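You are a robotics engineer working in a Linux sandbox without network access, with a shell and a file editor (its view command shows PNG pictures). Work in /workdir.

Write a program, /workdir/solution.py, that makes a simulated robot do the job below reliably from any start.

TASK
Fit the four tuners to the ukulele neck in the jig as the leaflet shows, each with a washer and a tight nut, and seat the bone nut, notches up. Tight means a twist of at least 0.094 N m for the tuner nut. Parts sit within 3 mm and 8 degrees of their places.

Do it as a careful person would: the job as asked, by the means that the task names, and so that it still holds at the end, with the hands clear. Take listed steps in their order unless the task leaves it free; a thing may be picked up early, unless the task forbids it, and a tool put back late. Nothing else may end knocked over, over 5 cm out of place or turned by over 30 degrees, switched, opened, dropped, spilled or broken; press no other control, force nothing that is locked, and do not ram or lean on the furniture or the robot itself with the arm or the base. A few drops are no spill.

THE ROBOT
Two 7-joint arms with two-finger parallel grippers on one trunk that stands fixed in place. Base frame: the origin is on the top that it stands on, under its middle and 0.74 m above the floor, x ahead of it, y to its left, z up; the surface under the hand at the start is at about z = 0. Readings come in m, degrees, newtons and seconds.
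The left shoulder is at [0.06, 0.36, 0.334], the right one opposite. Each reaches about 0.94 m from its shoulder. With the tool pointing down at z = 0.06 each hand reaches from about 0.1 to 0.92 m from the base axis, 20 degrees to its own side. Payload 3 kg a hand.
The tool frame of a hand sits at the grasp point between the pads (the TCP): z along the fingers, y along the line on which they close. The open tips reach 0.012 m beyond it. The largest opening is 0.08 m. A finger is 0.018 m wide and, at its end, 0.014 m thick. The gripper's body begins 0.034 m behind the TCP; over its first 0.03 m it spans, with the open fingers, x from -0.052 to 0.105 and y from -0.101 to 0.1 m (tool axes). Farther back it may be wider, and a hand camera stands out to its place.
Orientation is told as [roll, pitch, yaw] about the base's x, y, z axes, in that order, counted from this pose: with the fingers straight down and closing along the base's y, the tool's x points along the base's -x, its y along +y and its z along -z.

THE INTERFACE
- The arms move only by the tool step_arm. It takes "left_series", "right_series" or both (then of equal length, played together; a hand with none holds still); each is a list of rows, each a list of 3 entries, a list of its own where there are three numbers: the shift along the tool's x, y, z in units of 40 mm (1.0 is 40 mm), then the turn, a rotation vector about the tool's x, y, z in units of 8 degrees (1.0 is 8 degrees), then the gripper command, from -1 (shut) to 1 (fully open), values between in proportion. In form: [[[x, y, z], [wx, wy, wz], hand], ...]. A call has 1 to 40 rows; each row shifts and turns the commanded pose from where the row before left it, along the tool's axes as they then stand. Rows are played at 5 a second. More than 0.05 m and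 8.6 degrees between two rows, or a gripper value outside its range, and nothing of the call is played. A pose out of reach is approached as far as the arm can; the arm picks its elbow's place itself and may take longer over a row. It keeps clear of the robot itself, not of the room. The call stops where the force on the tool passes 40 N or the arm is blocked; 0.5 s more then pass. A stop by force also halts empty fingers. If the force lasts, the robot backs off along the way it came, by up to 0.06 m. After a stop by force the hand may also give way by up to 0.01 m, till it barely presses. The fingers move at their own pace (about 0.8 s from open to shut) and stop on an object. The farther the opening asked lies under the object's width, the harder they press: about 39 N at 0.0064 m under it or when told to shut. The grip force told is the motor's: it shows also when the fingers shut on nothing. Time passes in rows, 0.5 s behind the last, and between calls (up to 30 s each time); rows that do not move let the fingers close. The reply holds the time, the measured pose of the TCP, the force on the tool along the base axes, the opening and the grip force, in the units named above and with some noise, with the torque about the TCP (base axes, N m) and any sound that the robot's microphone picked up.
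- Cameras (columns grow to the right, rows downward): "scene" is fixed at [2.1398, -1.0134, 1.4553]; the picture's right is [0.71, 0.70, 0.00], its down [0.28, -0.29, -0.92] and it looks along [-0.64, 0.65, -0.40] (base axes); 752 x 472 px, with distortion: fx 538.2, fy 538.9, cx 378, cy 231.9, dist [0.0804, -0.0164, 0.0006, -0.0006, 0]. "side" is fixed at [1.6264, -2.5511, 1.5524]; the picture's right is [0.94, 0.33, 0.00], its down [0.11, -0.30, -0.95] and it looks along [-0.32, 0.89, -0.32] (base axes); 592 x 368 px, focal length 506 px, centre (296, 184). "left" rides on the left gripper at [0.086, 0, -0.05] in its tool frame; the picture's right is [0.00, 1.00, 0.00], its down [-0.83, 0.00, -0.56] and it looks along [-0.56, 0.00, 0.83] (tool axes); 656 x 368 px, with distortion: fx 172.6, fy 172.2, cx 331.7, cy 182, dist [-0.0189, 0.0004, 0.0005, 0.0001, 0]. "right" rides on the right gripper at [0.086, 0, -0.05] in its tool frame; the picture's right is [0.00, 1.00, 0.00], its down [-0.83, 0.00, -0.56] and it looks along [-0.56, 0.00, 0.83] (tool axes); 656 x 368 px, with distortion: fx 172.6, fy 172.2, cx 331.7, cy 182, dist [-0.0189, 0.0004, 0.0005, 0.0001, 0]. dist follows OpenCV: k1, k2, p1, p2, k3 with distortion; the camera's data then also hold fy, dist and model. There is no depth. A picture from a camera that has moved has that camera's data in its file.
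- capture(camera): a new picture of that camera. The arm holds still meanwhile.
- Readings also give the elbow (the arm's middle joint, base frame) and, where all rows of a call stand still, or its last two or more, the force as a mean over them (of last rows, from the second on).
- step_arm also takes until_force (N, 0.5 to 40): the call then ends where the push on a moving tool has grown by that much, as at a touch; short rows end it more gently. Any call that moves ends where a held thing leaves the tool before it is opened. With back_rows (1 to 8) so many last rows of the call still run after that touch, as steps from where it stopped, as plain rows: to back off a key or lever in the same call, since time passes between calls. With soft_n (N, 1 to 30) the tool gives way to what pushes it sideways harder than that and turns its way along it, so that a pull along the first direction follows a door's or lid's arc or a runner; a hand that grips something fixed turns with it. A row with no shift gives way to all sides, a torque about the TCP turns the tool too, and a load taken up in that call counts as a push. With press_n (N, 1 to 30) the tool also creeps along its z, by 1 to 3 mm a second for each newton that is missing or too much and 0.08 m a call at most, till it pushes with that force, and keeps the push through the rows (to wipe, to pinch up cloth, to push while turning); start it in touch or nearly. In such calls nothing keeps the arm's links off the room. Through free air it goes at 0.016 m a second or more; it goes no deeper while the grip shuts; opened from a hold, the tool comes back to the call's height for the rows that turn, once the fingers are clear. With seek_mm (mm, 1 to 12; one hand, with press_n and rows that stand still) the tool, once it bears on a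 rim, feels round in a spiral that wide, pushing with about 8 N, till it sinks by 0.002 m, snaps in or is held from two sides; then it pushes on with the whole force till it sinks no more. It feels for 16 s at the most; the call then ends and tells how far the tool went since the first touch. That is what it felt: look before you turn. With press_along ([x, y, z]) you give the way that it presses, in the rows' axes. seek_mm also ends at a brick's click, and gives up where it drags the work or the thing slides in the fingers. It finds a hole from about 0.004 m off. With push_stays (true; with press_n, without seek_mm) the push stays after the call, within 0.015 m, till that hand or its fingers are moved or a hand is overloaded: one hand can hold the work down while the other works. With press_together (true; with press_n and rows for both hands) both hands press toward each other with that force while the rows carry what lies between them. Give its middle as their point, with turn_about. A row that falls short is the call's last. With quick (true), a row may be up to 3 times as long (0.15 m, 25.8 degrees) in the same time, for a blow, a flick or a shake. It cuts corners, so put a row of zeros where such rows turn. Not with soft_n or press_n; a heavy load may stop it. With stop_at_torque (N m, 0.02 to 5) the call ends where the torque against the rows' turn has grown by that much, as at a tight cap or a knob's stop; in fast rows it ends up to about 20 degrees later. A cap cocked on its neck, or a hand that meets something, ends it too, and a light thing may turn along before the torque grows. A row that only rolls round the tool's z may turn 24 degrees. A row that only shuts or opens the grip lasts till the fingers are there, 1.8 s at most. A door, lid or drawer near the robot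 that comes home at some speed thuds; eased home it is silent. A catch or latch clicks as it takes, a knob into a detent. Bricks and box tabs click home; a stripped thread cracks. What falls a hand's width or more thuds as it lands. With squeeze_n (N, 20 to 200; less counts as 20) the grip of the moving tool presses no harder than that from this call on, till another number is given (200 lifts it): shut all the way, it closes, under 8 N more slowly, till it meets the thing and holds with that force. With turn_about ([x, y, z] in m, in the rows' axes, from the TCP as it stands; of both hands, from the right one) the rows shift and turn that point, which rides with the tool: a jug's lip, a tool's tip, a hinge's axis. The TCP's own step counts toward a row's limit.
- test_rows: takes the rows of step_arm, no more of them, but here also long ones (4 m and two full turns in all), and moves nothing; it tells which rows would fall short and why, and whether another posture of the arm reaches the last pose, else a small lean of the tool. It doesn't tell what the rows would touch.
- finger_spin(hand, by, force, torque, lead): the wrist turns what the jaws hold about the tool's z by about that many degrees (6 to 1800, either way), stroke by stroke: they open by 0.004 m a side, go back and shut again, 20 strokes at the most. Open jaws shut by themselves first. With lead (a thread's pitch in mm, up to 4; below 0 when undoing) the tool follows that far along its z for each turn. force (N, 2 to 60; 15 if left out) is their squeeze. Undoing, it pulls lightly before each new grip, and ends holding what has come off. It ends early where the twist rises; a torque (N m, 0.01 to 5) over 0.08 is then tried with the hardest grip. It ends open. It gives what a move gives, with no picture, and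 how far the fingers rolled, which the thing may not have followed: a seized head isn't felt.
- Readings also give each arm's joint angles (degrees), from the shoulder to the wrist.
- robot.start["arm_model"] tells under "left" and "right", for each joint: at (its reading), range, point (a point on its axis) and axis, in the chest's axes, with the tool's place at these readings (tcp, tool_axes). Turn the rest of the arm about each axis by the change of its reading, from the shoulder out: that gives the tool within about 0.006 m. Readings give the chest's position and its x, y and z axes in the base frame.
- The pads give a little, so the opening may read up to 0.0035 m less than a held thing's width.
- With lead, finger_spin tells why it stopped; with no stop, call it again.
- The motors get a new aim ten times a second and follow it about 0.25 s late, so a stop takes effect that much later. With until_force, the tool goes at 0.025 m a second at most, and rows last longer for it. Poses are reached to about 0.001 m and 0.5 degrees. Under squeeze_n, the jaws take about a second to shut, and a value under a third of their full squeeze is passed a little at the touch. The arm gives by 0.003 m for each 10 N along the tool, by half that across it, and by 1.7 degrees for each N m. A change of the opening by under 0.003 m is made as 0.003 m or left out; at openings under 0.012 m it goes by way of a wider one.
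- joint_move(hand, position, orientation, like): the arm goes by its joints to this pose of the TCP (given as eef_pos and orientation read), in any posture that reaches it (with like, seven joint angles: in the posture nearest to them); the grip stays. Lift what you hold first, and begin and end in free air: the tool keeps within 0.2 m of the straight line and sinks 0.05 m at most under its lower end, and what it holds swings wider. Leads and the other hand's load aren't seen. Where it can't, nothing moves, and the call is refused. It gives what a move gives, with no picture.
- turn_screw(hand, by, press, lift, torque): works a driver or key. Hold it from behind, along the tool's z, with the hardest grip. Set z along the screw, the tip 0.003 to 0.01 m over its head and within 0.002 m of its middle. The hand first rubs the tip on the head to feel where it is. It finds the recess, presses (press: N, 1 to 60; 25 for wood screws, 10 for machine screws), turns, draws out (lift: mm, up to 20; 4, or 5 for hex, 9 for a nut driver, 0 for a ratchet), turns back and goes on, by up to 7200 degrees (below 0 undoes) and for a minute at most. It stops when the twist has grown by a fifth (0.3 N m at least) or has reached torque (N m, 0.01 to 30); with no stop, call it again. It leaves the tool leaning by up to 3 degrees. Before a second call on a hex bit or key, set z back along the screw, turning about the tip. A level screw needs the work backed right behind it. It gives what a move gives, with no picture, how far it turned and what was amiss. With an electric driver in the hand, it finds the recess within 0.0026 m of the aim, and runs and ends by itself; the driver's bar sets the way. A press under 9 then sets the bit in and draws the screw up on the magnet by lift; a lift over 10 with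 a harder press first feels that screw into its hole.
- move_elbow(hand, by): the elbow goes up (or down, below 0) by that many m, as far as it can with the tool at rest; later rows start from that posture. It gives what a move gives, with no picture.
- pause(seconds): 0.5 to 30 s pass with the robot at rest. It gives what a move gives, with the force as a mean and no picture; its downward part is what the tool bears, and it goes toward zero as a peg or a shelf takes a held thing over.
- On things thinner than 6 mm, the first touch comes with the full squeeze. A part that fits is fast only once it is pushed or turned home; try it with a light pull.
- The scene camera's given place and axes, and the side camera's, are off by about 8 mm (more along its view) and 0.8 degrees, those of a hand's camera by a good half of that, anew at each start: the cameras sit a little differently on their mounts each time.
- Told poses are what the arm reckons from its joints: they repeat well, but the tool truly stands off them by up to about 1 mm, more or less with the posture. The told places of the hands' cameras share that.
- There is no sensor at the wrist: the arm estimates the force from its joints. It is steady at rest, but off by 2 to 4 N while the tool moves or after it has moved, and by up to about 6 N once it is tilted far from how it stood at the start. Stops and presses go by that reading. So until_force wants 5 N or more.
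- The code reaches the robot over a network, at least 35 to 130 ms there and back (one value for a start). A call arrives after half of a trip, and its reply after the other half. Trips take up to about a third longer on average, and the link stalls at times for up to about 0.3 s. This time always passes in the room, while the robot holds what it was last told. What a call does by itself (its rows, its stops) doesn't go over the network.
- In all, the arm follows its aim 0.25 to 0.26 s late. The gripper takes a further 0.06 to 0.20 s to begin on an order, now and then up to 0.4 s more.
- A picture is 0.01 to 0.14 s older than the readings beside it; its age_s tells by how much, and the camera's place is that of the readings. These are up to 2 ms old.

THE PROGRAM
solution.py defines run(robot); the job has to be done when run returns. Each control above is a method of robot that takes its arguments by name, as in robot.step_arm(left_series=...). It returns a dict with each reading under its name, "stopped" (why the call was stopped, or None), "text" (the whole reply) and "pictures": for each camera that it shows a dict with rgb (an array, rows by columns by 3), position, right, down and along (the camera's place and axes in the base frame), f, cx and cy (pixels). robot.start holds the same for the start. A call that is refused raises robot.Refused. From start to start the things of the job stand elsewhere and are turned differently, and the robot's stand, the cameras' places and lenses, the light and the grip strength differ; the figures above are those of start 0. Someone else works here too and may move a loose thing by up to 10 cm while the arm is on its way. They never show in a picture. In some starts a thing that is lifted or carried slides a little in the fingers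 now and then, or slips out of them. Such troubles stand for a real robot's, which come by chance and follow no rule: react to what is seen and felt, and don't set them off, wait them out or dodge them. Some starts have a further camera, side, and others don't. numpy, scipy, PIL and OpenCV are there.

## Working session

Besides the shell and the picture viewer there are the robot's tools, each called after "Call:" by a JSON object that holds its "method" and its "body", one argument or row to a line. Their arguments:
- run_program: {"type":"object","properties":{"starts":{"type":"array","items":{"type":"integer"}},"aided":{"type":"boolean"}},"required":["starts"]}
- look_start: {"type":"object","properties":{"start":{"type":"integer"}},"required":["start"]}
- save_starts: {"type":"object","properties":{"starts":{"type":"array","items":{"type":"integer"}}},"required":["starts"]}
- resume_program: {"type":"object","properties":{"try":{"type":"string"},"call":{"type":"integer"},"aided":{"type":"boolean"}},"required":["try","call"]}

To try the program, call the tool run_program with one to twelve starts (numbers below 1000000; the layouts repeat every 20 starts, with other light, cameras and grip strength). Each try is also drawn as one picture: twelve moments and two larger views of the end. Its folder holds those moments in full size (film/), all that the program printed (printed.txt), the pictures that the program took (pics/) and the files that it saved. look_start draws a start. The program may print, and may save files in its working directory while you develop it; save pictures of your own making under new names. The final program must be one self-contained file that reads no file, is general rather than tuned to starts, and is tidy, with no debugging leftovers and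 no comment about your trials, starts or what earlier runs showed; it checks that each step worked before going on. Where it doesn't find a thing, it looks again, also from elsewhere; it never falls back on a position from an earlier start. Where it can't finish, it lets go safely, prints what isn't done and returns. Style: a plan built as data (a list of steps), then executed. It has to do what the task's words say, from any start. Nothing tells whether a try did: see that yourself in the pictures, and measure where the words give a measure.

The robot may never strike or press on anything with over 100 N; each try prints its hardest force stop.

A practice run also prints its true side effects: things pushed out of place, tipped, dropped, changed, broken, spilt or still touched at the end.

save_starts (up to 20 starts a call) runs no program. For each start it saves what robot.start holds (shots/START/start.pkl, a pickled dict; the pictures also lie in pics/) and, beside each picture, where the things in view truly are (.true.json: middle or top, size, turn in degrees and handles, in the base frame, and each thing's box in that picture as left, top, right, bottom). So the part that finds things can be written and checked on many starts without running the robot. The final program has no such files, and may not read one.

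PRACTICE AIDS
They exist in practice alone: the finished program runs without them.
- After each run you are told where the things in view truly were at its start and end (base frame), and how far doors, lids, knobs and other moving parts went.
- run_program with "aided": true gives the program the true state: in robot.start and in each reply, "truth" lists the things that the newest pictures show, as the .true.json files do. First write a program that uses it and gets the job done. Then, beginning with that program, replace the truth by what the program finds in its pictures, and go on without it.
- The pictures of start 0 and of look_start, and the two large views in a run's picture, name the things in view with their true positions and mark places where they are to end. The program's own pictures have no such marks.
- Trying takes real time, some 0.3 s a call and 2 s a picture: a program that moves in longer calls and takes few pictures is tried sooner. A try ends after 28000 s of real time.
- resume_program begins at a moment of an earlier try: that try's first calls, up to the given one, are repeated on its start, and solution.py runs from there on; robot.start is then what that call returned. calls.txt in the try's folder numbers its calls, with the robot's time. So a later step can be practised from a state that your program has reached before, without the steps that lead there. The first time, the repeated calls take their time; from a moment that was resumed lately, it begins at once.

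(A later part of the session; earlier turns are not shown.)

```bash
cd /workdir && cat src/30_vision.py src/40_find.py
```

```text
# ---------------------------------------------------------------- pictures and edge fitting

class View:
    """A picture of a hand camera."""

    def __init__(self, picture, arm):
        self.rgb = picture["rgb"]
        self.arm, self.tool = arm, arm.pose
        self.fingers = finger_shape(round(arm.opening))
        self.focal = np.array([picture["f"], picture.get("fy", picture["f"])])
        self.middle = np.array([picture["cx"], picture["cy"]])
        self.lens = np.array(picture.get("dist", np.zeros(5)), float)

    @property
    def camera(self):
        return self.tool @ self.arm.mount

    @property
    def eye(self):
        return self.camera[:3, 3]

    @cached_property
    def shades(self):
        """Logarithmic colours, in which an edge is as strong in shadow as in light."""
        return np.log(self.rgb.astype(np.float32) + 25)

    @cached_property
    def directions(self):
        """Edge direction as a doubled-angle vector whose length saturates with contrast."""
        smooth = cv2.GaussianBlur(self.shades, (0, 0), 0.6)
        du, dv = (cv2.Sobel(smooth, -1, *order, scale=1 / 8) for order in ((1, 0), (0, 1)))
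        field = np.dstack([(du * du - dv * dv).sum(2), 2 * (du * dv).sum(2)])
        return field / ((du * du + dv * dv).sum(2, keepdims=True) + 0.07 ** 2)

    @cached_property
    def open_pixels(self):
        """Where the picture shows something else than the hand itself."""
        mask = np.zeros(self.rgb.shape[:2], np.uint8)
        mask[2:int(self.middle[1] + 0.78 * self.focal[1]), 2:-2] = 1
        for solid in self.fingers.solids:
            corners = self.project(apply(self.tool, solid.corners))
            cv2.fillConvexPoly(mask, cv2.convexHull(corners.round().astype(np.int32)), 0)
        return cv2.erode(mask, np.ones((3, 3))).astype(np.float32)

    def project(self, points):
        return self.pixels(apply(inverse(self.camera), points))

    def pixels(self, local):
        depth = np.maximum(local[..., 2], 1.0)
        u, v = local[..., 0] / depth, local[..., 1] / depth
        k1, k2, p1, p2, k3 = self.lens.tolist()
        r2 = np.minimum(u * u + v * v, 9)
        radial = 1 + r2 * (k1 + r2 * (k2 + r2 * k3))
        return self.middle + self.focal * np.stack([u * radial + 2 * p1 * u * v + p2 * (r2 + 2 * u * u),
                                                    v * radial + p1 * (r2 + 2 * v * v) + 2 * p2 * u * v], -1)

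    def slopes(self, points):
        """Pixels moved per millimetre along each base axis."""
        here = self.project(points)
        return np.stack([(self.project(points + 0.1 * axis) - here) * 10 for axis in np.eye(3)], -1)

    def sample(self, image, pixels):
        pixels = pixels.astype(np.float32)
        return cv2.remap(image, pixels[..., 0], pixels[..., 1], cv2.INTER_LINEAR,
                         borderMode=cv2.BORDER_REPLICATE)

    def pick(self, image, pixels):
        columns, rows = (np.clip(pixels[..., i] + 0.5, 0, image.shape[1 - i] - 1).astype(int) for i in (0, 1))
        return image[rows, columns]

    def shows(self, points, hidden_by=()):
        """Whether points lie in the picture and are covered by neither the hand nor other things."""
        pixels = self.project(points)
        local, eye = apply(inverse(self.tool), points), apply(inverse(self.tool), self.eye)
        seen = ((pixels > 3) & (pixels < np.array(self.rgb.shape[1::-1]) - 4)).all(1)
        seen &= local[:, 2] - eye[2] > 0.26 * np.abs(eye[0] - local[:, 0])
        seen &= ~self.fingers.hides(local, eye, 0.5)
        for thing in hidden_by:
            frame = inverse(thing.pose)
            seen &= ~thing.shape.hides(apply(frame, points), apply(frame, self.eye), -0.3)
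        return seen

    def edges(self, shape, pose, hidden_by=()):
        """The shape's visible edge samples: points, pixels, normals, slopes across, weights."""
        seen = shape.in_sight(apply(inverse(pose), self.eye))
        seen = seen[self.shows(apply(pose, shape.points[seen]), hidden_by)]
        points = apply(pose, shape.points[seen])
        slopes = self.slopes(points)
        along = np.einsum("nij,nj->ni", slopes, shape.tangents[seen] @ pose[:3, :3].T)
        normals = unit(along[:, ::-1] * (-1, 1))
        weights = shape.weights[seen] * np.minimum(1, np.linalg.norm(along, axis=1))
        return points, self.project(points), normals, np.einsum("ni,nij->nj", normals, slopes), weights

    def nearest_edges(self, pixels, normals, reach):
        """Offset along each normal to the likeliest edge, and how distinct that edge is."""
        if not len(pixels):
            return np.zeros(0), np.zeros(0)
        half = int(5 * max(1, reach)) + 1
        steps = np.arange(-half, half + 1) / 2
        lines = pixels[:, None] + steps[:, None] * normals[:, None]
        along = normals[:, None, ::-1] * (-1, 1)
        profile = sum(self.sample(self.shades, lines + k * along) for k in (-1, 0, 1)) / 3
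        contrast, steps = np.linalg.norm(profile[:, 2:] - profile[:, :-2], axis=2), steps[1:-1]
        rows = np.arange(len(pixels))
        best = (contrast * np.exp(-0.5 * (steps / (1.5 * reach)) ** 2)).argmax(1)
        for _ in range(2):
            around = np.clip(best[:, None] + (-1, 0, 1), 0, len(steps) - 1)
            best = around[rows, contrast[rows[:, None], around].argmax(1)]
        peak = contrast[rows, best]
        crest = np.maximum(contrast - 0.5 * peak[:, None], 0) * (np.abs(steps - steps[best, None]) <= 1.5)
        return crest @ steps / (crest.sum(1) + 1e-9), peak ** 2 / (peak ** 2 + 0.08 ** 2)


def doubled(normals):
    u, v = normals[..., 0], normals[..., 1]
    return np.stack([u * u - v * v, 2 * u * v], -1)


def support(shape, pose, views, hidden_by=()):
    """How much of the shape's edges the pictures show at this pose, and how much they should."""
    total, weight = 0.0, 3.0
    for view in views:
        _, pixels, normals, _, weights = view.edges(shape, pose, hidden_by)
        if len(pixels):
            found = view.sample(view.directions, pixels[None])[0]
            total += (found * doubled(normals)).sum(1) @ weights
            weight += weights.sum()
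    return total, weight


def match(shape, pose, views, hidden_by=()):
    """How well the pictures show the shape at this pose, from about 0 to 1."""
    return np.divide(*support(shape, pose, views, hidden_by))


def evidence(shape, pose, views, hidden_by=()):
    """A score to choose between shapes or poses that show different amounts of edge."""
    return np.dot(support(shape, pose, views, hidden_by), (1, -0.25))


def robust_step(rows, offsets, weights, reach, slack, so_far):
    """Least squares that discounts stray edges and keeps within the slack of the first guess."""
    rows, step = rows * slack, np.zeros(len(slack))
    prior = so_far / np.maximum(slack, 1e-9)
    for _ in range(5):
        trust = 4 * weights / (1 + ((offsets - rows @ step) / (0.7 * reach)) ** 2) ** 2
        step = np.linalg.solve(rows.T @ (trust[:, None] * rows) + np.eye(len(slack)),
                               rows.T @ (trust * offsets) - prior)
    return step * slack


def motion_rows(frame, points, slopes):
    """Pixels moved by shifts along and turns about a frame's axes."""
    local = slopes @ frame[:3, :3]
    return np.c_[local, np.radians(np.cross(apply(inverse(frame), points), local))]


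def small_motion(step):
    return shift(*step[:3]) @ turn(step[3:])


COARSE, FINE = (4, 3, 2, 1.5, 1, 1, 0.7, 0.7), (1.5, 1, 1, 0.7, 0.7)
FREE, FLAT, SLIDING = (2, 2, 2, 5, 5, 5), (2, 2, 0, 0, 0, 5), (1, 1, 0, 0, 0, 0)


def fit(shape, pose, views, slack=FREE, reaches=FINE, hidden_by=(), frame=None):
    """Refine a pose; slack is its doubt along and about a frame, by default upright at its centre."""
    slack, so_far = np.array(slack, float), np.zeros(6)
    frame = inverse(pose) @ (shift(*apply(pose, shape.centre)) if frame is None else frame)
    for reach in reaches:
        terms = []
        for view in views:
            points, pixels, normals, slopes, weights = view.edges(shape, pose, hidden_by)
            offsets, distinct = view.nearest_edges(pixels, normals, reach)
            terms.append((motion_rows(pose @ frame, points, slopes), offsets, weights * distinct))
        step = robust_step(*map(np.concatenate, zip(*terms)), reach, slack, so_far)
        pose, so_far = pose @ frame @ small_motion(step) @ inverse(frame), so_far + step
    return pose


def fit_mount(arm, shape, pose, views, reaches, hidden_by=()):
    """Refine the camera's place on the hand together with a shape's place on the bench."""
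    slack, so_far = np.array([5, 5, 8, 0.6, 0.6, 0.6, 8, 8, 0, 0, 0, 2]), np.zeros(12)
    for reach in reaches:
        terms = []
        for view in views:
            points, pixels, normals, slopes, weights = view.edges(shape, pose, hidden_by)
            offsets, distinct = view.nearest_edges(pixels, normals, reach)
            rows = np.c_[-motion_rows(view.camera, points, slopes), motion_rows(pose, points, slopes)]
            terms.append((rows, offsets, weights * distinct))
        step = robust_step(*map(np.concatenate, zip(*terms)), reach, slack, so_far)
        arm.mount = arm.mount @ small_motion(step[:6])
        pose, so_far = pose @ small_motion(step[6:]), so_far + step
    return pose


def rough_match(shape, poses, views, blur, thin):
    """The match of many poses at once, on blurred edges and with every thin-th sample."""
    chosen = np.random.default_rng(0).permutation(len(shape.points))[::thin]
    points, tangents, weights = shape.points[chosen], shape.tangents[chosen], shape.weights[chosen]
    total, weight = np.zeros(len(poses)), np.full(len(poses), 3.0)
    for view in views:
        field = cv2.GaussianBlur(view.directions * view.open_pixels[..., None], (0, 0), blur)
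        for part in np.array_split(np.arange(len(poses)), len(poses) * len(chosen) // 300000 + 1):
            local = (inverse(view.camera) @ poses[part])[:, :3].astype(np.float32)
            eyes = -np.einsum("nji,nj->ni", local[..., :3], local[..., 3])
            front_a, front_b = (eyes @ face[chosen].T > (points * face[chosen]).sum(1)
                                for face in (shape.face_a, shape.face_b))
            pose, sample = np.nonzero(np.where(shape.outline_only[chosen], front_a ^ front_b, front_a | front_b))
            place = (local @ np.c_[points, np.ones(len(points))].T.astype(np.float32))[pose, :, sample]
            way = (local[..., :3] @ tangents.T.astype(np.float32))[pose, :, sample]
            along = way[:, :2] - place[:, :2] * way[:, 2:] / np.maximum(place[:, 2:], 1)
            length = np.linalg.norm(along, axis=1) + 1e-9
            pixels = view.pixels(place)
            counts = weights[sample] * np.minimum(length, 1) * view.pick(view.open_pixels, pixels)
            agree = -(view.pick(field, pixels) * doubled(along / length[:, None])).sum(1)
            total[part] += np.bincount(pose, agree * counts, len(part))
            weight[part] += np.bincount(pose, counts, len(part))
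    return total / np.maximum(weight, 0.6 * weight.max())


def search(shape, poses, views, blur=1.5, thin=3, count=1, apart=6.0):
    """The best matching of many poses, each unlike the better ones."""
    found, scores = [], rough_match(shape, poses, views, blur, thin)
    order = np.argsort(-scores)[:3000]
    tips = np.einsum("nij,kj->nki", poses[order, :3, :3], shape.centre + np.diag(shape.half)) + poses[order, None, :3, 3]
    while len(order) and len(found) < count:
        found.append(poses[order[0]])
        unlike = np.linalg.norm(tips - tips[0], axis=2).max(1) > apart
        order, tips = order[unlike], tips[unlike]
    return found


def scattered(poses, centre, count, shifts, swing):
    """The poses and random neighbours of them, shifted along and turned about their own axes."""
    chance = np.random.default_rng(count)
    poses = np.repeat(poses, count, 0)
    motions = np.tile(np.eye(4), (len(poses), 1, 1))
    motions[:, :3, :3] = Rotation.from_rotvec(chance.normal(0, swing, (len(poses), 3)), degrees=True).as_matrix()
    motions[:, :3, 3] = centre - motions[:, :3, :3] @ centre + chance.normal(0, shifts, (len(poses), 3))
    motions[::count] = np.eye(4)
    return poses @ motions


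def steps(reach, step):
    return np.arange(-(reach // step), reach // step + 1) * step


def grid(xs, ys, zs=(0,)):
    return np.stack(np.meshgrid(xs, ys, zs, indexing="ij"), -1)


def spread(turns, places, anchor=(0, 0, 0)):
    """Every turn combined with every place of the anchor."""
    places = np.reshape(places, (-1, 3))
    poses = np.repeat(np.asarray(turns) @ shift(*-np.asarray(anchor, float)), len(places), 0)
    poses[:, :3, 3] += np.tile(places, (len(turns), 1))
    return poses


# ---------------------------------------------------------------- finding things in pictures

def blurred(image, sigma):
    return cv2.GaussianBlur(image.astype(np.float32), (0, 0), sigma)


def peaks(image, apart, count):
    """Indices of the highest local maxima."""
    rows, columns = np.nonzero(image == cv2.dilate(image, np.ones((apart, apart))))
    order = np.argsort(-image[rows, columns])[:count]
    return list(zip(rows[order], columns[order]))


def best_fit(shape, poses, views, slack, reaches, hidden_by=()):
    """The pose that matches best after fitting, and its match."""
    fitted = [fit(shape, pose, views, slack, reaches, hidden_by) for pose in poses]
    pose = max(fitted, key=lambda pose: evidence(shape, pose, views, hidden_by))
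    return pose, match(shape, pose, views, hidden_by)


def find_mat(views):
    """Find the mat with a camera whose place on the hand is still rough, and improve that."""
    places = grid(400 + steps(120, 6), steps(240, 8), (-10, 0, 10))
    pose = search(MAT, spread([turn(Z, yaw) for yaw in steps(15, 1.5)], places), views, 3, 6)[0]
    return fit_mount(views[0].arm, MAT, raised(pose, -pose[2, 3]), views, (12, 10, 8, 6) + COARSE)


def find_flat(shape, near, reach, swing, views, hidden_by=()):
    """Find a big thing that stands flat, within a reach and a swing of a pose."""
    poses = spread([near @ turn(Z, yaw) for yaw in steps(swing, 1.5)], grid(*(steps(r, 4) for r in reach)))
    return best_fit(shape, search(shape, poses, views, 1.5, 5, count=3), views, (4, 4, 0, 0, 0, 2), COARSE, hidden_by)


def find_neck(mat, views):
    """Find the neck, starting from the red of its head."""
    cells = apply(mat, grid(np.arange(-60, 250, 5), steps(520, 5), [40]).reshape(-1, 3))
    red = np.max([view.pick(blurred(view.shades[..., 0] - view.shades[..., 1], 4) * view.open_pixels,
                            view.project(cells)) for view in views], 0)
    places = cells[np.argsort(-red)[:400], None] + np.outer((-20, 0, 20), Z)
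    heads = spread([turn(Z, yaw) for yaw in range(0, 360, 9)], places, HEAD.centre + 6 * Z)
    swings = [about(HEAD.centre, turn(Z, yaw) @ turn(X, pitch)) for yaw in steps(10, 1) for pitch in range(-6, 13, 3)]
    poses = [search(NECK, fit(HEAD, head, views, (5, 5, 10, 3, 3, 5), (5, 4, 3, 2)) @ np.array(swings), views)[0]
             for head in search(HEAD, heads, views, 2, 3, count=6, apart=15)]
    return best_fit(NECK, poses, views, (3, 3, 5, 4, 4, 3), COARSE)


class Ground:
    """The height of the table and of the level tops of some things."""

    def __init__(self, things):
        self.heights = np.zeros((1600, 1000), np.float32)
        tops = [apply(thing.pose, solid.corners) for thing in things for solid in thing.shape.solids]
        for top in sorted(tops, key=lambda top: top[:, 2].max()):
            corners = np.round(top[:, :2] + (0, 800)).astype(np.int32)
            cv2.fillConvexPoly(self.heights, cv2.convexHull(corners), float(top[:, 2].max()))

    def under(self, points):
        return self.heights[np.clip(points[..., 1] + 800.5, 0, 1599).astype(int),
                            np.clip(points[..., 0] + 0.5, 0, 999).astype(int)]

    def settle(self, shape, poses):
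        """The poses, raised or lowered till the shape touches the ground."""
        points = shape.skeleton[::len(shape.skeleton) // 60 + 1]
        points = np.vstack([points, shape.corners[::len(shape.corners) // 60 + 1]]).astype(np.float32)
        points = points @ poses[:, :3, :3].transpose(0, 2, 1).astype(np.float32) + poses[:, None, :3, 3]
        poses = poses.copy()
        poses[:, 2, 3] += (self.under(points) - points[..., 2]).max(1)
        return poses


def paleness(colours):
    """Grey and white stand out from the green mat, the wood and any mix of the two."""
    value = np.log(colours + 8.0) @ (0.4, -1.4, 1)
    return value + 1.5 - cv2.medianBlur(np.clip(value * 100 + 150, 0, 255).astype(np.uint8), 25) / 100


def warmth(colours):
    """Orange and brass are warmer than the wood."""
    value = np.log(colours + 8.0) @ (1, 0, -1)
    around = cv2.medianBlur(np.clip(value * 100 + 50, 0, 255).astype(np.uint8), 31) / 100 - 0.5
    return np.clip(value - np.maximum(around, np.percentile(around, 70)), 0, 0.7) / 4


@dataclass(frozen=True, eq=False)
class Kind:
    """A kind of loose part, and how it shows in pictures."""
    name: str
    count: int
    shapes: tuple
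    cue: object  # colours to a map in which the part is a spot
    faintest: float  # spot that is worth a fit
    sure: float  # match from close by that leaves no doubt
    spot_size: float
    spot_heights: tuple
    anchor: tuple  # where the spot is in the first shape; in its mirror image, y is opposite
    period: float  # turning by this about z changes nothing
    step: float  # between the orientations that are tried

    def anchor_of(self, shape):
        return np.multiply(self.anchor, (1, 1 if shape is self.shapes[0] else -1, 1))

    @cached_property
    def flat_turns(self):
        return [turn(Z, yaw) for yaw in np.arange(0, self.period, self.step / 2)]

    @cached_property
    def any_turns(self):
        most = 180 if self.period == 360 else 90
        return [turn(Z, yaw) @ turn(Y, lean) @ turn(Z, spin)
                for lean in np.arange(self.step, most + 1, self.step)
                for yaw in np.linspace(0, 360, 1 + int(360 * np.sin(np.radians(lean)) / self.step), False)
                for spin in np.arange(0, self.period, self.step)]


TUNER_KIND = Kind("tuner", 4, (TUNERS[1], TUNERS[-1]), warmth, 0.025, 0.35, 4, (7, 17, 28, 39), (30, 5, 6), 360, 12)
WASHER_KIND = Kind("washer", 4, (WASHER,), warmth, 0.015, 0.45, 5, (2,), (0, 0, 1), 1, 15)
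NUT_KIND = Kind("nut", 4, (NUT,), paleness, 0.025, 0.42, 3.5, (5,), (0, 0, 3), 60, 20)
BONE_KIND = Kind("bone nut", 1, (BONE,), paleness, 0.025, 0.45, 7, (6,), (0, 0, 5), 180, 15)
KINDS = (TUNER_KIND, WASHER_KIND, BONE_KIND, NUT_KIND)


def spots(kind, cells, views, ground, hidden_by):
    """Places over a 1.5 mm grid of cells whose colour suggests a kind of part, likeliest first."""
    layers = []
    for height in kind.spot_heights:
        points = np.dstack([cells[..., :2], ground.under(cells) + height])
        total, weight, some = 0, 0.1, points[::4, ::4]
        for view in views:
            shown = np.kron(view.shows(some.reshape(-1, 3), hidden_by).reshape(some.shape[:2]), np.ones((4, 4)))
            shown = cv2.erode(shown[:points.shape[0], :points.shape[1]], np.ones((5, 5)))
            shown *= (200 / np.linalg.norm(points - view.eye, axis=2)) ** 3
            total, weight = total + shown * kind.cue(view.sample(view.rgb, view.project(points))), weight + shown
        layers.append((blurred(total / weight, kind.spot_size / 1.5), points))
    strength = np.max([layer for layer, _ in layers], 0)
    return [max(layers, key=lambda layer: layer[0][peak])[1][peak]
            for peak in peaks(strength, 9, 40) if strength[peak] > kind.faintest]


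def laid_flat(shape, pose, views, ground, hidden_by):
    """The pose refitted with the shape's most nearly upright axis exactly so, on the ground."""
    up = np.abs(pose[2, :3]).argmax()
    centre = apply(pose, shape.centre)
    pose = about(centre, onto(pose[:3, up] * np.sign(pose[2, up]), Z)) @ pose
    pose = raised(pose, ground.under(centre) - apply(pose, shape.corners)[:, 2].min())
    return fit(shape, pose, views, FLAT, FINE, hidden_by)


def notch_evidence(pose, views, hidden_by):
    """Above zero where the bone nut shows dark notches at this pose, below where they are lacking."""
    notches = grid((-1.5, 0, 1.5), (-13.5, -4.5, 4.5, 13.5), [BONE_HEIGHT]).reshape(-1, 3)
    across = apply(pose, notches[:, None] + np.outer((-2.2, 2.2, -0.6, 0, 0.6), Y))
    total = 0.0
    for view in views:
        facing = unit(view.eye - apply(pose, BONE.centre)) @ pose[:3, 2]
        light = view.sample(view.shades, view.project(across)).mean(2)
        darkness = np.clip(light[:, :2].min(1) - light[:, 2:].min(1), -0.03, 0.12)
        total += max(facing, 0) * (darkness - 0.02) @ view.shows(across[:, 3], hidden_by)
    return total


def tint(kind, point, views, hidden_by):
    """How strongly most views show the kind's colour at a point."""
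    cells = point + grid(steps(24, 1.5), steps(24, 1.5))[:, :, 0]
    shown = [blurred(kind.cue(view.sample(view.rgb, view.project(cells))), kind.spot_size / 1.5)[16, 16]
             for view in views if view.shows(point[None], hidden_by)[0]]
    return np.median(shown or [0])


def likeness(kind, shape, pose, spot, views, hidden_by):
    """The match of a part near a spot; seen edge-on, a washer would match any straight line."""
    centre = apply(pose, [shape.centre])
    buried = any(thing.shape.distance(apply(inverse(thing.pose), centre))[0] < -1 for thing in hidden_by if not thing.kind)
    if buried or np.linalg.norm(apply(pose, kind.anchor_of(shape)) - spot) > 25:
        return 0.0
    if kind is WASHER_KIND:
        views = [view for view in views if abs(unit(view.eye - pose[:3, 3]) @ pose[:3, 2]) > 0.55]
    return match(shape, pose, views, hidden_by)


def identify(kind, spot, views, ground, hidden_by, thorough, guesses=()):
    """The part that best explains a spot; only flat or guessed poses are tried unless thorough."""
    views = sorted((view for view in views if view.shows(spot[None])[0]),
                   key=lambda view: np.linalg.norm(view.eye - spot))[:4]
    turns = kind.flat_turns + kind.any_turns * thorough
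    shifts = steps(min(kind.spot_size * 1.8, (30000 / len(turns)) ** 0.5), 2)
    if not views:
        return Thing(kind.shapes[0], shift(*spot), kind)
    options = []
    for shape in kind.shapes:
        anchor = kind.anchor_of(shape)
        poses = ground.settle(shape, spread(turns, spot + grid(shifts, shifts), anchor))
        misfit = np.abs(poses[:, 2] @ np.r_[anchor, 1] - spot[2])
        poses = [*search(shape, poses[misfit < misfit.min() + 12], views, 1.7, 3, 40 if thorough else 4, 4), *guesses]
        for blur, scale, count in ((1.4, 1.0, 12), (0.8, 0.4, 3)):
            near = scattered(poses, shape.centre, 200, scale * (1 + 0.12 * shape.half), scale * 6)
            poses = search(shape, near, views, blur, 2, count, 3)
        options.append((shape, best_fit(shape, [*poses, *guesses], views, FREE, COARSE[3:], hidden_by)[0]))
    shape, pose = max(options, key=lambda option: evidence(*option, views, hidden_by))
    ways_up = pose, pose @ about(shape.centre, turn(Y, 180))
    if kind is BONE_KIND:
        pose = max(ways_up, key=lambda way: notch_evidence(way, views, hidden_by))
    elif kind is not TUNER_KIND:
        pose = min(ways_up, key=tilt)
    flat = laid_flat(shape, pose, views, ground, hidden_by)
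    free_match, flat_match = (likeness(kind, shape, option, spot, views, hidden_by) for option in (pose, flat))
    is_flat = flat_match > free_match - 0.05 and gap(flat, pose)[1] < (25 if kind is BONE_KIND else 12)
    return Thing(shape, flat if is_flat else pose, kind, max(free_match, flat_match))
```

```bash
cd /workdir && cat src/50_arm.py src/60_bench.py src/70_stock.py
```

```text
# ---------------------------------------------------------------- an arm

class Arm:
    """One arm, its gripper and its camera."""

    def __init__(self, robot, name):
        self.robot, self.name = robot, name
        self.side = 1 if name == "left" else -1
        self.shoulder = np.add(robot.start["arm_model"][name]["point"][0], robot.start["chest position"]) * 1000
        self.load, self.hold, self.held_width = None, np.eye(4), 0.0  # what it carries, and how
        self.read(robot.start)
        self.aim, self.aim_doubt, self.asked_opening = self.pose, 0.3, self.opening
        picture = robot.start["pictures"][name]
        camera = shift(*np.array(picture["position"]) * 1000)
        axes = np.stack([picture["right"], picture["down"], picture["along"]], 1)
        camera[:3, :3] = Rotation.from_matrix(axes).as_matrix()
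        self.mount = inverse(self.pose) @ camera

    def read(self, reply):
        self.reply = reply
        self.pose = shift(*np.array(reply[self.name + "_eef_pos"]) * 1000)
        angles = reply[self.name + "_orientation"]
        self.pose[:3, :3] = Rotation.from_euler("xyz", angles, degrees=True).as_matrix()
        self.pose = self.pose @ FINGERS_DOWN
        self.opening = reply[self.name + "_width"] * 1000
        if self.load:
            self.load.put(self.pose @ self.hold)

    def holds(self, width):
        return width - 3.5 < self.opening < width + 2.5

    def row(self, motion=np.eye(4)):
        return [(motion[:3, 3] / 40).tolist(), (turn_vector(motion) / 8).tolist(),
                float(np.clip(self.asked_opening / 40 - 1, -1, 1))]

    def rows_through(self, poses, stride, swing):
        way = [self.aim, *between([self.aim, *poses], stride, swing)]
        return [self.row(inverse(start) @ end) for start, end in zip(way, way[1:])]

    def play(self, rows, **options):
        """Play rows; tells whether all of them were played."""
        for first in range(0, len(rows), 40):
            self.read(self.robot.step_arm(**{self.name + "_series": rows[first:first + 40]}, **options))
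            if self.reply["stopped"] or any("out of reach" in key for key in self.reply):
                return False
        return True

    def move(self, *poses, stride=35.0, swing=8.0, **options):
        """Go through the poses in straight lines; tells whether nothing stopped the move."""
        whole = self.play(self.rows_through(poses, stride, swing) + [self.row()] * 2, **options)
        self.aim = poses[-1]
        distance, angle = gap(self.aim, self.pose)
        if not whole or distance > 6 or angle > 3:
            self.forget_aim()
            return False
        if distance < 1.5:  # readings scatter about the commanded pose, so they are averaged
            self.aim_doubt += 0.03
            share = self.aim_doubt / (self.aim_doubt + 1)
            self.aim, self.aim_doubt = blend(self.aim, self.pose, share), share
        return True

    def forget_aim(self):
        self.aim, self.aim_doubt = self.pose, 1.0

    def can_follow(self, poses):
        rows = self.rows_through(poses, 400, 45)[:40]
        return not any("fall short" in key for key in self.robot.test_rows(**{self.name + "_series": rows}))

    def grip(self, opening, squeeze=200):
        self.asked_opening = opening
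        self.play([self.row()], squeeze_n=squeeze)

    def centre_jaws(self, pose):
        """Nudge the jaws till their middle is that of a tool pose."""
        for _ in range(3):
            miss = (inverse(self.pose) @ pose)[1, 3]
            if abs(miss) > 0.25:
                self.move(self.aim @ shift(0, 0.8 * miss, 0))

    def look(self):
        return View(self.robot.capture(camera=self.name)["pictures"][self.name], self)

    def viewpoint(self, eye, yaw, pitch=0.0):
        """The tool pose that has the camera at the eye; pitch turns its view downward."""
        return shift(*eye) @ turn(Z, yaw) @ turn(Y, pitch) @ FINGERS_DOWN @ shift(*-self.mount[:3, 3])

    def wrist(self, pose):
        """Where the forearm ends at a tool pose, and the angle of the last joint there."""
        inward = apply(inverse(pose), self.shoulder + 100 * Z) * (1, 1, 0)
        return apply(pose, 88 * unit(inward) - 207 * Z), wrap(self.side * bearing(inward) + 45) - 45

    def reaches(self, pose, spare=10.0, nearest=195.0):
        """Whether the elbow and the last joint, with degrees to spare, allow a tool pose."""
        wrist, roll = self.wrist(pose)
        return nearest < np.linalg.norm(wrist - self.shoulder) < 690 and abs(roll + 45) < 164 - spare

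    def strain(self, pose):
        """A cost that grows towards the ends of the ranges of the elbow and the last joint."""
        wrist, roll = self.wrist(pose)
        return 20 * ((roll + 45) / 164) ** 4 + 2 * max(0, 220 - np.linalg.norm(wrist - self.shoulder))

    def forearm(self, pose):
        """The forearm at a tool pose, with the elbow up."""
        wrist = self.wrist(pose)[0]
        span = np.linalg.norm(self.shoulder - wrist)
        rise = np.arccos(np.clip((span ** 2 + 393 ** 2 - 327 ** 2) / (2 * span * 393), -1, 1))
        slope = np.degrees(np.arcsin((self.shoulder - wrist)[2] / span) + rise)
        return Thing(FOREARM, shift(*wrist) @ turn(Z, bearing(self.shoulder - wrist)) @ turn(Y, 90 - slope))

    def sweep(self, start, end):
        """Poses from start to end that turn the hand the way that the last joint allows."""
        about_this = (self.side * (self.wrist(end)[1] - self.wrist(start)[1])
                      + wrap(bearing(end[:3, 3] - self.shoulder) - bearing(start[:3, 3] - self.shoulder)))
        whole = about_this + wrap(tool_yaw(end) - tool_yaw(start) - about_this)
        unturned = about(end[:3, 3], turn(Z, -whole)) @ end
        count = int(max(1, np.ceil(abs(whole) / 24)))
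        way = [blend(start, unturned, (i + 1) / count) for i in range(count)]
        return [about(pose[:3, 3], turn(Z, whole * (i + 1) / count)) @ pose for i, pose in enumerate(way)]


# ---------------------------------------------------------------- the bench: free ways and looks

DETOURS = [(0, 0, 1)] + [(ahead, outward, first_rise)  # how a way leaves its ends; the share that it rises first
                         for ahead, outward in ((60, 0), (40, 70), (130, 0)) for first_rise in (1, 0.4, 0)]
AROUND = [(20, 55), (85, 0), (20, -55), (0, 0), (85, 65), (85, -65), (140, 0)]  # camera behind and aside of a point


class Bench:
    """What stands where, and moving the arms among it."""

    def __init__(self, robot):
        self.robot = robot
        self.left, self.right = Arm(robot, "left"), Arm(robot, "right")
        self.things = []
        self.swing = 0.0  # added to the yaw of all looks, so that a second look differs from the first

    def other(self, arm):
        return self.right if arm is self.left else self.left

    def room(self, arm, pose, opening=None, ignore=None):
        """The least gap around an arm at a tool pose: as things are now, or planned with an opening."""
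        moving = [Thing(finger_shape(round(opening or max(arm.opening, arm.asked_opening))), pose),
                  Thing(HAND, pose), arm.forearm(pose)]
        standing = [thing for thing in self.things if thing not in (ignore, arm.load)]
        if not opening:
            other = self.other(arm)
            standing += [Thing(HAND, other.pose), Thing(finger_shape(round(other.opening)), other.pose)]
            moving += [Thing(arm.load.shape, pose @ arm.hold)] if arm.load else []
        return min([part.low[2] for part in moving] + [part.clearance(thing) for part in moving for thing in standing])

    def route(self, arm, end):
        """A way to a pose that is free and within reach: straight, or else over and round things."""
        ends = arm.aim, end
        tight = [(pose[:3, 3], self.room(arm, pose) - 1) for pose in ends]

        def free(pose):
            needed = min([9.0] + [room + 0.2 * np.linalg.norm(pose[:3, 3] - place) for place, room in tight])
            at_an_end = any(np.linalg.norm(pose[:3, 3] - place) < 40 for place, _ in tight)
            return (at_an_end or arm.reaches(pose, 0)) and self.room(arm, pose) >= needed

        def free_way(way):
            poses = list(between(way, 12, 7))
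            return all(map(free, poses[::4])) and all(map(free, poses))

        @lru_cache
        def leg(which, height, detour):
            (ahead, outward, first_rise), pose = DETOURS[detour], ends[which]
            rise = max(0, height - pose[2, 3])
            way = [pose] + [raised(pose, first_rise * rise)] * 2 + [shift(ahead, outward * arm.side, rise) @ pose]
            return way if free_way(way) else None

        options = [(0, 0, 0)] + sorted(
            itertools.product((50, 90, 130, 170, 215), *[range(len(DETOURS))] * 2),
            key=lambda option: option[0] + sum(np.hypot(*DETOURS[detour][:2]) for detour in option[1:]))
        refusals = 0
        for height, leaving, arriving in options:
            out, back = leg(0, height, leaving), leg(1, height, arriving)
            middle = out and back and arm.sweep(out[-1], back[-1])
            if middle and free_way(out[-1:] + middle):
                way = out[1:] + middle + back[-2::-1] if height else middle
                if arm.can_follow(way):
                    return way
                refusals += 1
                if refusals > 12:
                    break
        return None

    def travel(self, arm, end):
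        way = self.route(arm, end)
        if way is None:
            raise Trouble(f"no free way for the {arm.name} arm")
        self.follow(arm, way)

    def follow(self, arm, way):
        if not arm.move(*way):
            raise Trouble(f"the {arm.name} arm was stopped on its way")

    def park(self, arm):
        place = (480, 520 * arm.side, 260)
        if np.linalg.norm(arm.aim[:3, 3] - place) > 20:
            self.travel(arm, tool_down(place, -45 * arm.side))

    def arms_for(self, place):
        return sorted((self.left, self.right), key=lambda arm: np.linalg.norm(arm.shoulder - place))

    def call_on(self, arm):
        """Clear the bench for an arm."""
        self.park(self.other(arm))
        return arm

    def looks(self, arm, target, offsets, height=120, yaw=None, count=None):
        """Pictures of a point from camera places (behind, aside) of it, at a yaw that is free."""
        yaw = (tool_yaw(arm.aim) if yaw is None else yaw) + self.swing
        count = count or len(offsets)
        options = itertools.product((0, 20, 35), (0, 35, 70), np.arange(-165, 181, 15))
        for pitch, higher, swing in sorted(options, key=lambda o: 5 * o[0] + 3 * o[1] + abs(o[2])):
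            poses = [arm.viewpoint(target + (height + higher + 1.2 * pitch) * Z - behind * level(yaw + swing)
                                   + aside * level(yaw + swing + 90), yaw + swing, pitch)
                     for behind, aside in offsets]
            poses = [pose for pose in poses if arm.reaches(pose, 20) and self.room(arm, pose) > 9][:count]
            way = len(poses) == count and self.route(arm, poses[0])
            if way:
                self.follow(arm, way)
                views = [arm.look()]
                for pose in poses[1:]:
                    way = self.route(arm, pose)
                    if way:
                        self.follow(arm, way)
                        views.append(arm.look())
                return views
        raise Trouble("no free place to look from")


# ---------------------------------------------------------------- keeping track of things

OVERVIEWS = [(560, -40, 180), (480, -40, 180), (470, -220, 90)]  # tool x, y and yaw
SURVEY = [(90, 0, 90), (90, 120, 90), (-90, 120, 90), (-90, 0, 90), (0, -60, 0)]  # ahead, outward and yaw
SURVEY_CENTRES = [(70, -350, 10), (70, 350, 10), (70, -110, 10), (70, 110, 10)]  # on the mat
HEAD_MIDDLE = (0, -150, HEAD_TOP)


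def flat_distance(first, second):
    return np.linalg.norm((np.asarray(first) - second)[:2])


def least_match(part):
    """Less proof is needed of a part that has just been put in its seat."""
    return part.kind.sure * (1.0 if part.seat is None else 0.7)


class Stock(Bench):
    """The bench, kept up to date from pictures."""

    def __init__(self, robot):
        super().__init__(robot)
        self.mat = self.leaflet = self.jig = self.neck = None
        self.calibrated = []
        self.last_seen = {}  # for each kind, where a part of it went missing
        self.mirages = []  # where a close look found nothing

    def parts(self, kind):
        return [thing for thing in self.things if thing.kind is kind]

    def fitted(self, kind):
        return [part for part in self.parts(kind) if part.seat is not None]

    def loose(self, kind):
        return [part for part in self.parts(kind) if part.seat is None]

    def ground(self):
        return Ground([self.mat, self.jig] + [self.neck] * (self.neck.seat is not None))

    def screens(self, place, but=None):
        """The things that may hide a place from a camera."""
        return [thing for thing in self.things
                if thing is not but and (thing.kind is None or flat_distance(thing.centre, place) < 100)]

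    def forget(self, part):
        self.things.remove(part)
        self.last_seen[part.kind] = part.centre

    def move_jig(self, pose):
        self.jig.put(pose)
        for thing in self.things:
            if thing.seat is not None:
                thing.put(pose @ thing.seat)

    def find_fixtures(self):
        """Find the mat, the leaflet, the jig and the neck from high above."""
        arm, views = self.call_on(self.right), []
        for x, y, yaw in OVERVIEWS:
            self.travel(arm, tool_down((x, y + self.swing, 290), yaw))
            views.append(arm.look())
        mat = self.mat.pose if self.calibrated else find_mat(views)
        leaflet, _ = find_flat(LEAFLET, mat @ shift(-207), (30, 130), 6, views)
        neck, neck_score = find_neck(mat, views)
        if self.neck and self.neck.seat is not None:
            jig, jig_score = fit(NECK, shift(*neck[:2, 3]) @ turn(Z, bearing(neck[:3, 0])), views, FLAT), neck_score
        else:
            jig, jig_score = find_flat(JIG, mat, (110, 110) if self.swing else (40, 60), 12, views, [Thing(NECK, neck)])
        if min(neck_score, jig_score) < 0.4:
            raise Trouble("the jig and the neck were not both found")
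        if not self.things:
            self.things = [Thing(shape, mat) for shape in (MAT, LEAFLET, JIG, NECK)]
            self.mat, self.leaflet, self.jig, self.neck = self.things
        for thing, pose in zip(self.things, (mat, leaflet, jig, neck)):
            thing.put(pose)
        self.move_jig(jig)

    def calibrate(self, name):
        """Measure where a camera sits on its hand, from views of the jig all round."""
        arm, views = self.call_on(getattr(self, name)), []
        for yaw, y, height in ((0, -150, 100), (90, -150, 100), (180, -150, 100), (180, 20, 170), (0, 60, 170)):
            views += self.looks(arm, apply(self.jig.pose, (0, y, BLOCK_TOP)), [(30, 0)], height, -yaw * arm.side)
        before = arm.mount
        jig = fit_mount(arm, JIG, self.jig.pose, views, (10, 8, 6) + COARSE, [self.neck])
        if match(JIG, jig, views, [self.neck]) < 0.55:
            arm.mount = before
            raise Astray(f"the {name} camera's pictures do not agree on the jig")
        self.move_jig(jig)
        self.calibrated.append(arm)

    def follow_jig(self, arm, yaw=None):
        """Measure the jig anew with an arm's camera, by the neck once that is in it."""
        frame = self.jig.pose @ shift(*HEAD_MIDDLE)
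        views = self.looks(arm, frame[:3, 3], AROUND, 105, yaw, 3)
        shape, hiding = (JIG, self.things[3:]) if self.neck.seat is None else (NECK, self.things[4:])
        hiding = [thing for thing in hiding if thing in self.screens(frame[:3, 3], arm.load)]
        pose = fit(shape, self.jig.pose, views, (2, 2, 0, 0, 0, 0.5), COARSE, hiding, frame)
        if match(shape, pose, views, hiding) < 0.3:
            raise Astray("the jig is not where it was")
        self.move_jig(pose)
        return views

    def notice(self, kind, views, centre, reach):
        """Add the missing parts of a kind that the pictures show about a place."""
        if len(self.parts(kind)) >= kind.count:
            return
        ground, cells = self.ground(), centre + grid(steps(reach, 1.5), steps(reach, 1.5))[:, :, 0]
        places = [spot for spot in spots(kind, cells, views, ground, self.things[:4])
                  if apply(inverse(self.mat.pose), spot)[0] < 258
                  and all(flat_distance(spot, mirage) > 6 for mirage in self.mirages)]
        for thorough, most in ((False, 10), (True, 3)):
            known = [thing for thing in self.things if thing.kind]
            places = [spot for spot in places
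                      if all(part.shape.distance(apply(inverse(part.pose), [spot]))[0] > 4 for part in known)]
            missing = kind.count - len(self.parts(kind))
            found = [identify(kind, spot, views, ground, self.screens(spot), thorough)
                     for spot in places[:most + missing] if missing]
            for part in sorted(found, key=lambda part: -part.score):
                apart = all(part.clearance(other) > -1.5 for other in self.things if other.kind)
                if part.score > 0.8 * kind.sure and apart and len(self.parts(kind)) < kind.count:
                    self.things.append(part)

    def survey(self, centre, kinds):
        """Look for missing parts about a place on the mat."""
        centre = apply(self.mat.pose, centre)
        arm, views = self.call_on(self.arms_for(centre)[0]), []
        for ahead, outward, yaw in SURVEY:
            target = np.clip(centre + (ahead, outward * arm.side, 0), (300, -600, 10), (640, 600, 10))
            views += self.looks(arm, target, [(50, 0)], 190, -yaw * arm.side)
        for kind in kinds:
            self.notice(kind, views, centre, 230)

    def second_look(self, part, views):
        """What the pictures show where a part is believed to be."""
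        spot = apply(part.pose, part.kind.anchor_of(part.shape))
        scene = part.kind, spot, views, self.ground(), self.screens(spot, part)
        found = identify(*scene, False, [part.pose])
        if found.score < least_match(part) + 0.1 or tilt(found.pose) > 3:
            found = max(found, identify(*scene, True, [found.pose]), key=lambda option: option.score)
        return found

    def inspect(self, arm, part):
        """Look at a part and its neighbours from close by; tells whether it is there."""
        place = part.centre
        views = self.looks(arm, place, AROUND, 105, count=3)
        neighbours = [other for kind in KINDS for other in self.loose(kind)
                      if other is not part and flat_distance(other.centre, place) < 60]
        for other in [part] + neighbours:
            found = self.second_look(other, views)
            if found.score > (least_match(part) if other is part else other.score):
                other.shape, other.score = found.shape, found.score
                other.put(found.pose)
            elif other is part or found.score < 0.6 * other.kind.sure:
                self.forget(other)
                self.mirages.append(other.centre)
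        for kind in KINDS:
            self.notice(kind, views, place, 70)
        return part in self.things

    def locate(self, kind):
        """A loose part of a kind, seen from close by; the one that stands best comes first."""
        centres = sorted(SURVEY_CENTRES, key=lambda centre: flat_distance(
            apply(self.mat.pose, centre), self.last_seen.get(kind, self.jig.centre)))
        for _ in range(12):
            if kind in self.last_seen and len(self.parts(kind)) < kind.count:
                self.survey(apply(inverse(self.mat.pose), self.last_seen.pop(kind)), [kind])
            elif self.loose(kind):
                part = min(self.loose(kind), key=lambda part: part.snags + tilt(part.pose) / 60 - part.score)
                if self.inspect(self.call_on(self.arms_for(part.centre)[0]), part):
                    return part
            elif centres:
                self.survey(centres.pop(0), [kind])
        raise Trouble(f"no loose {kind.name} was found")
```

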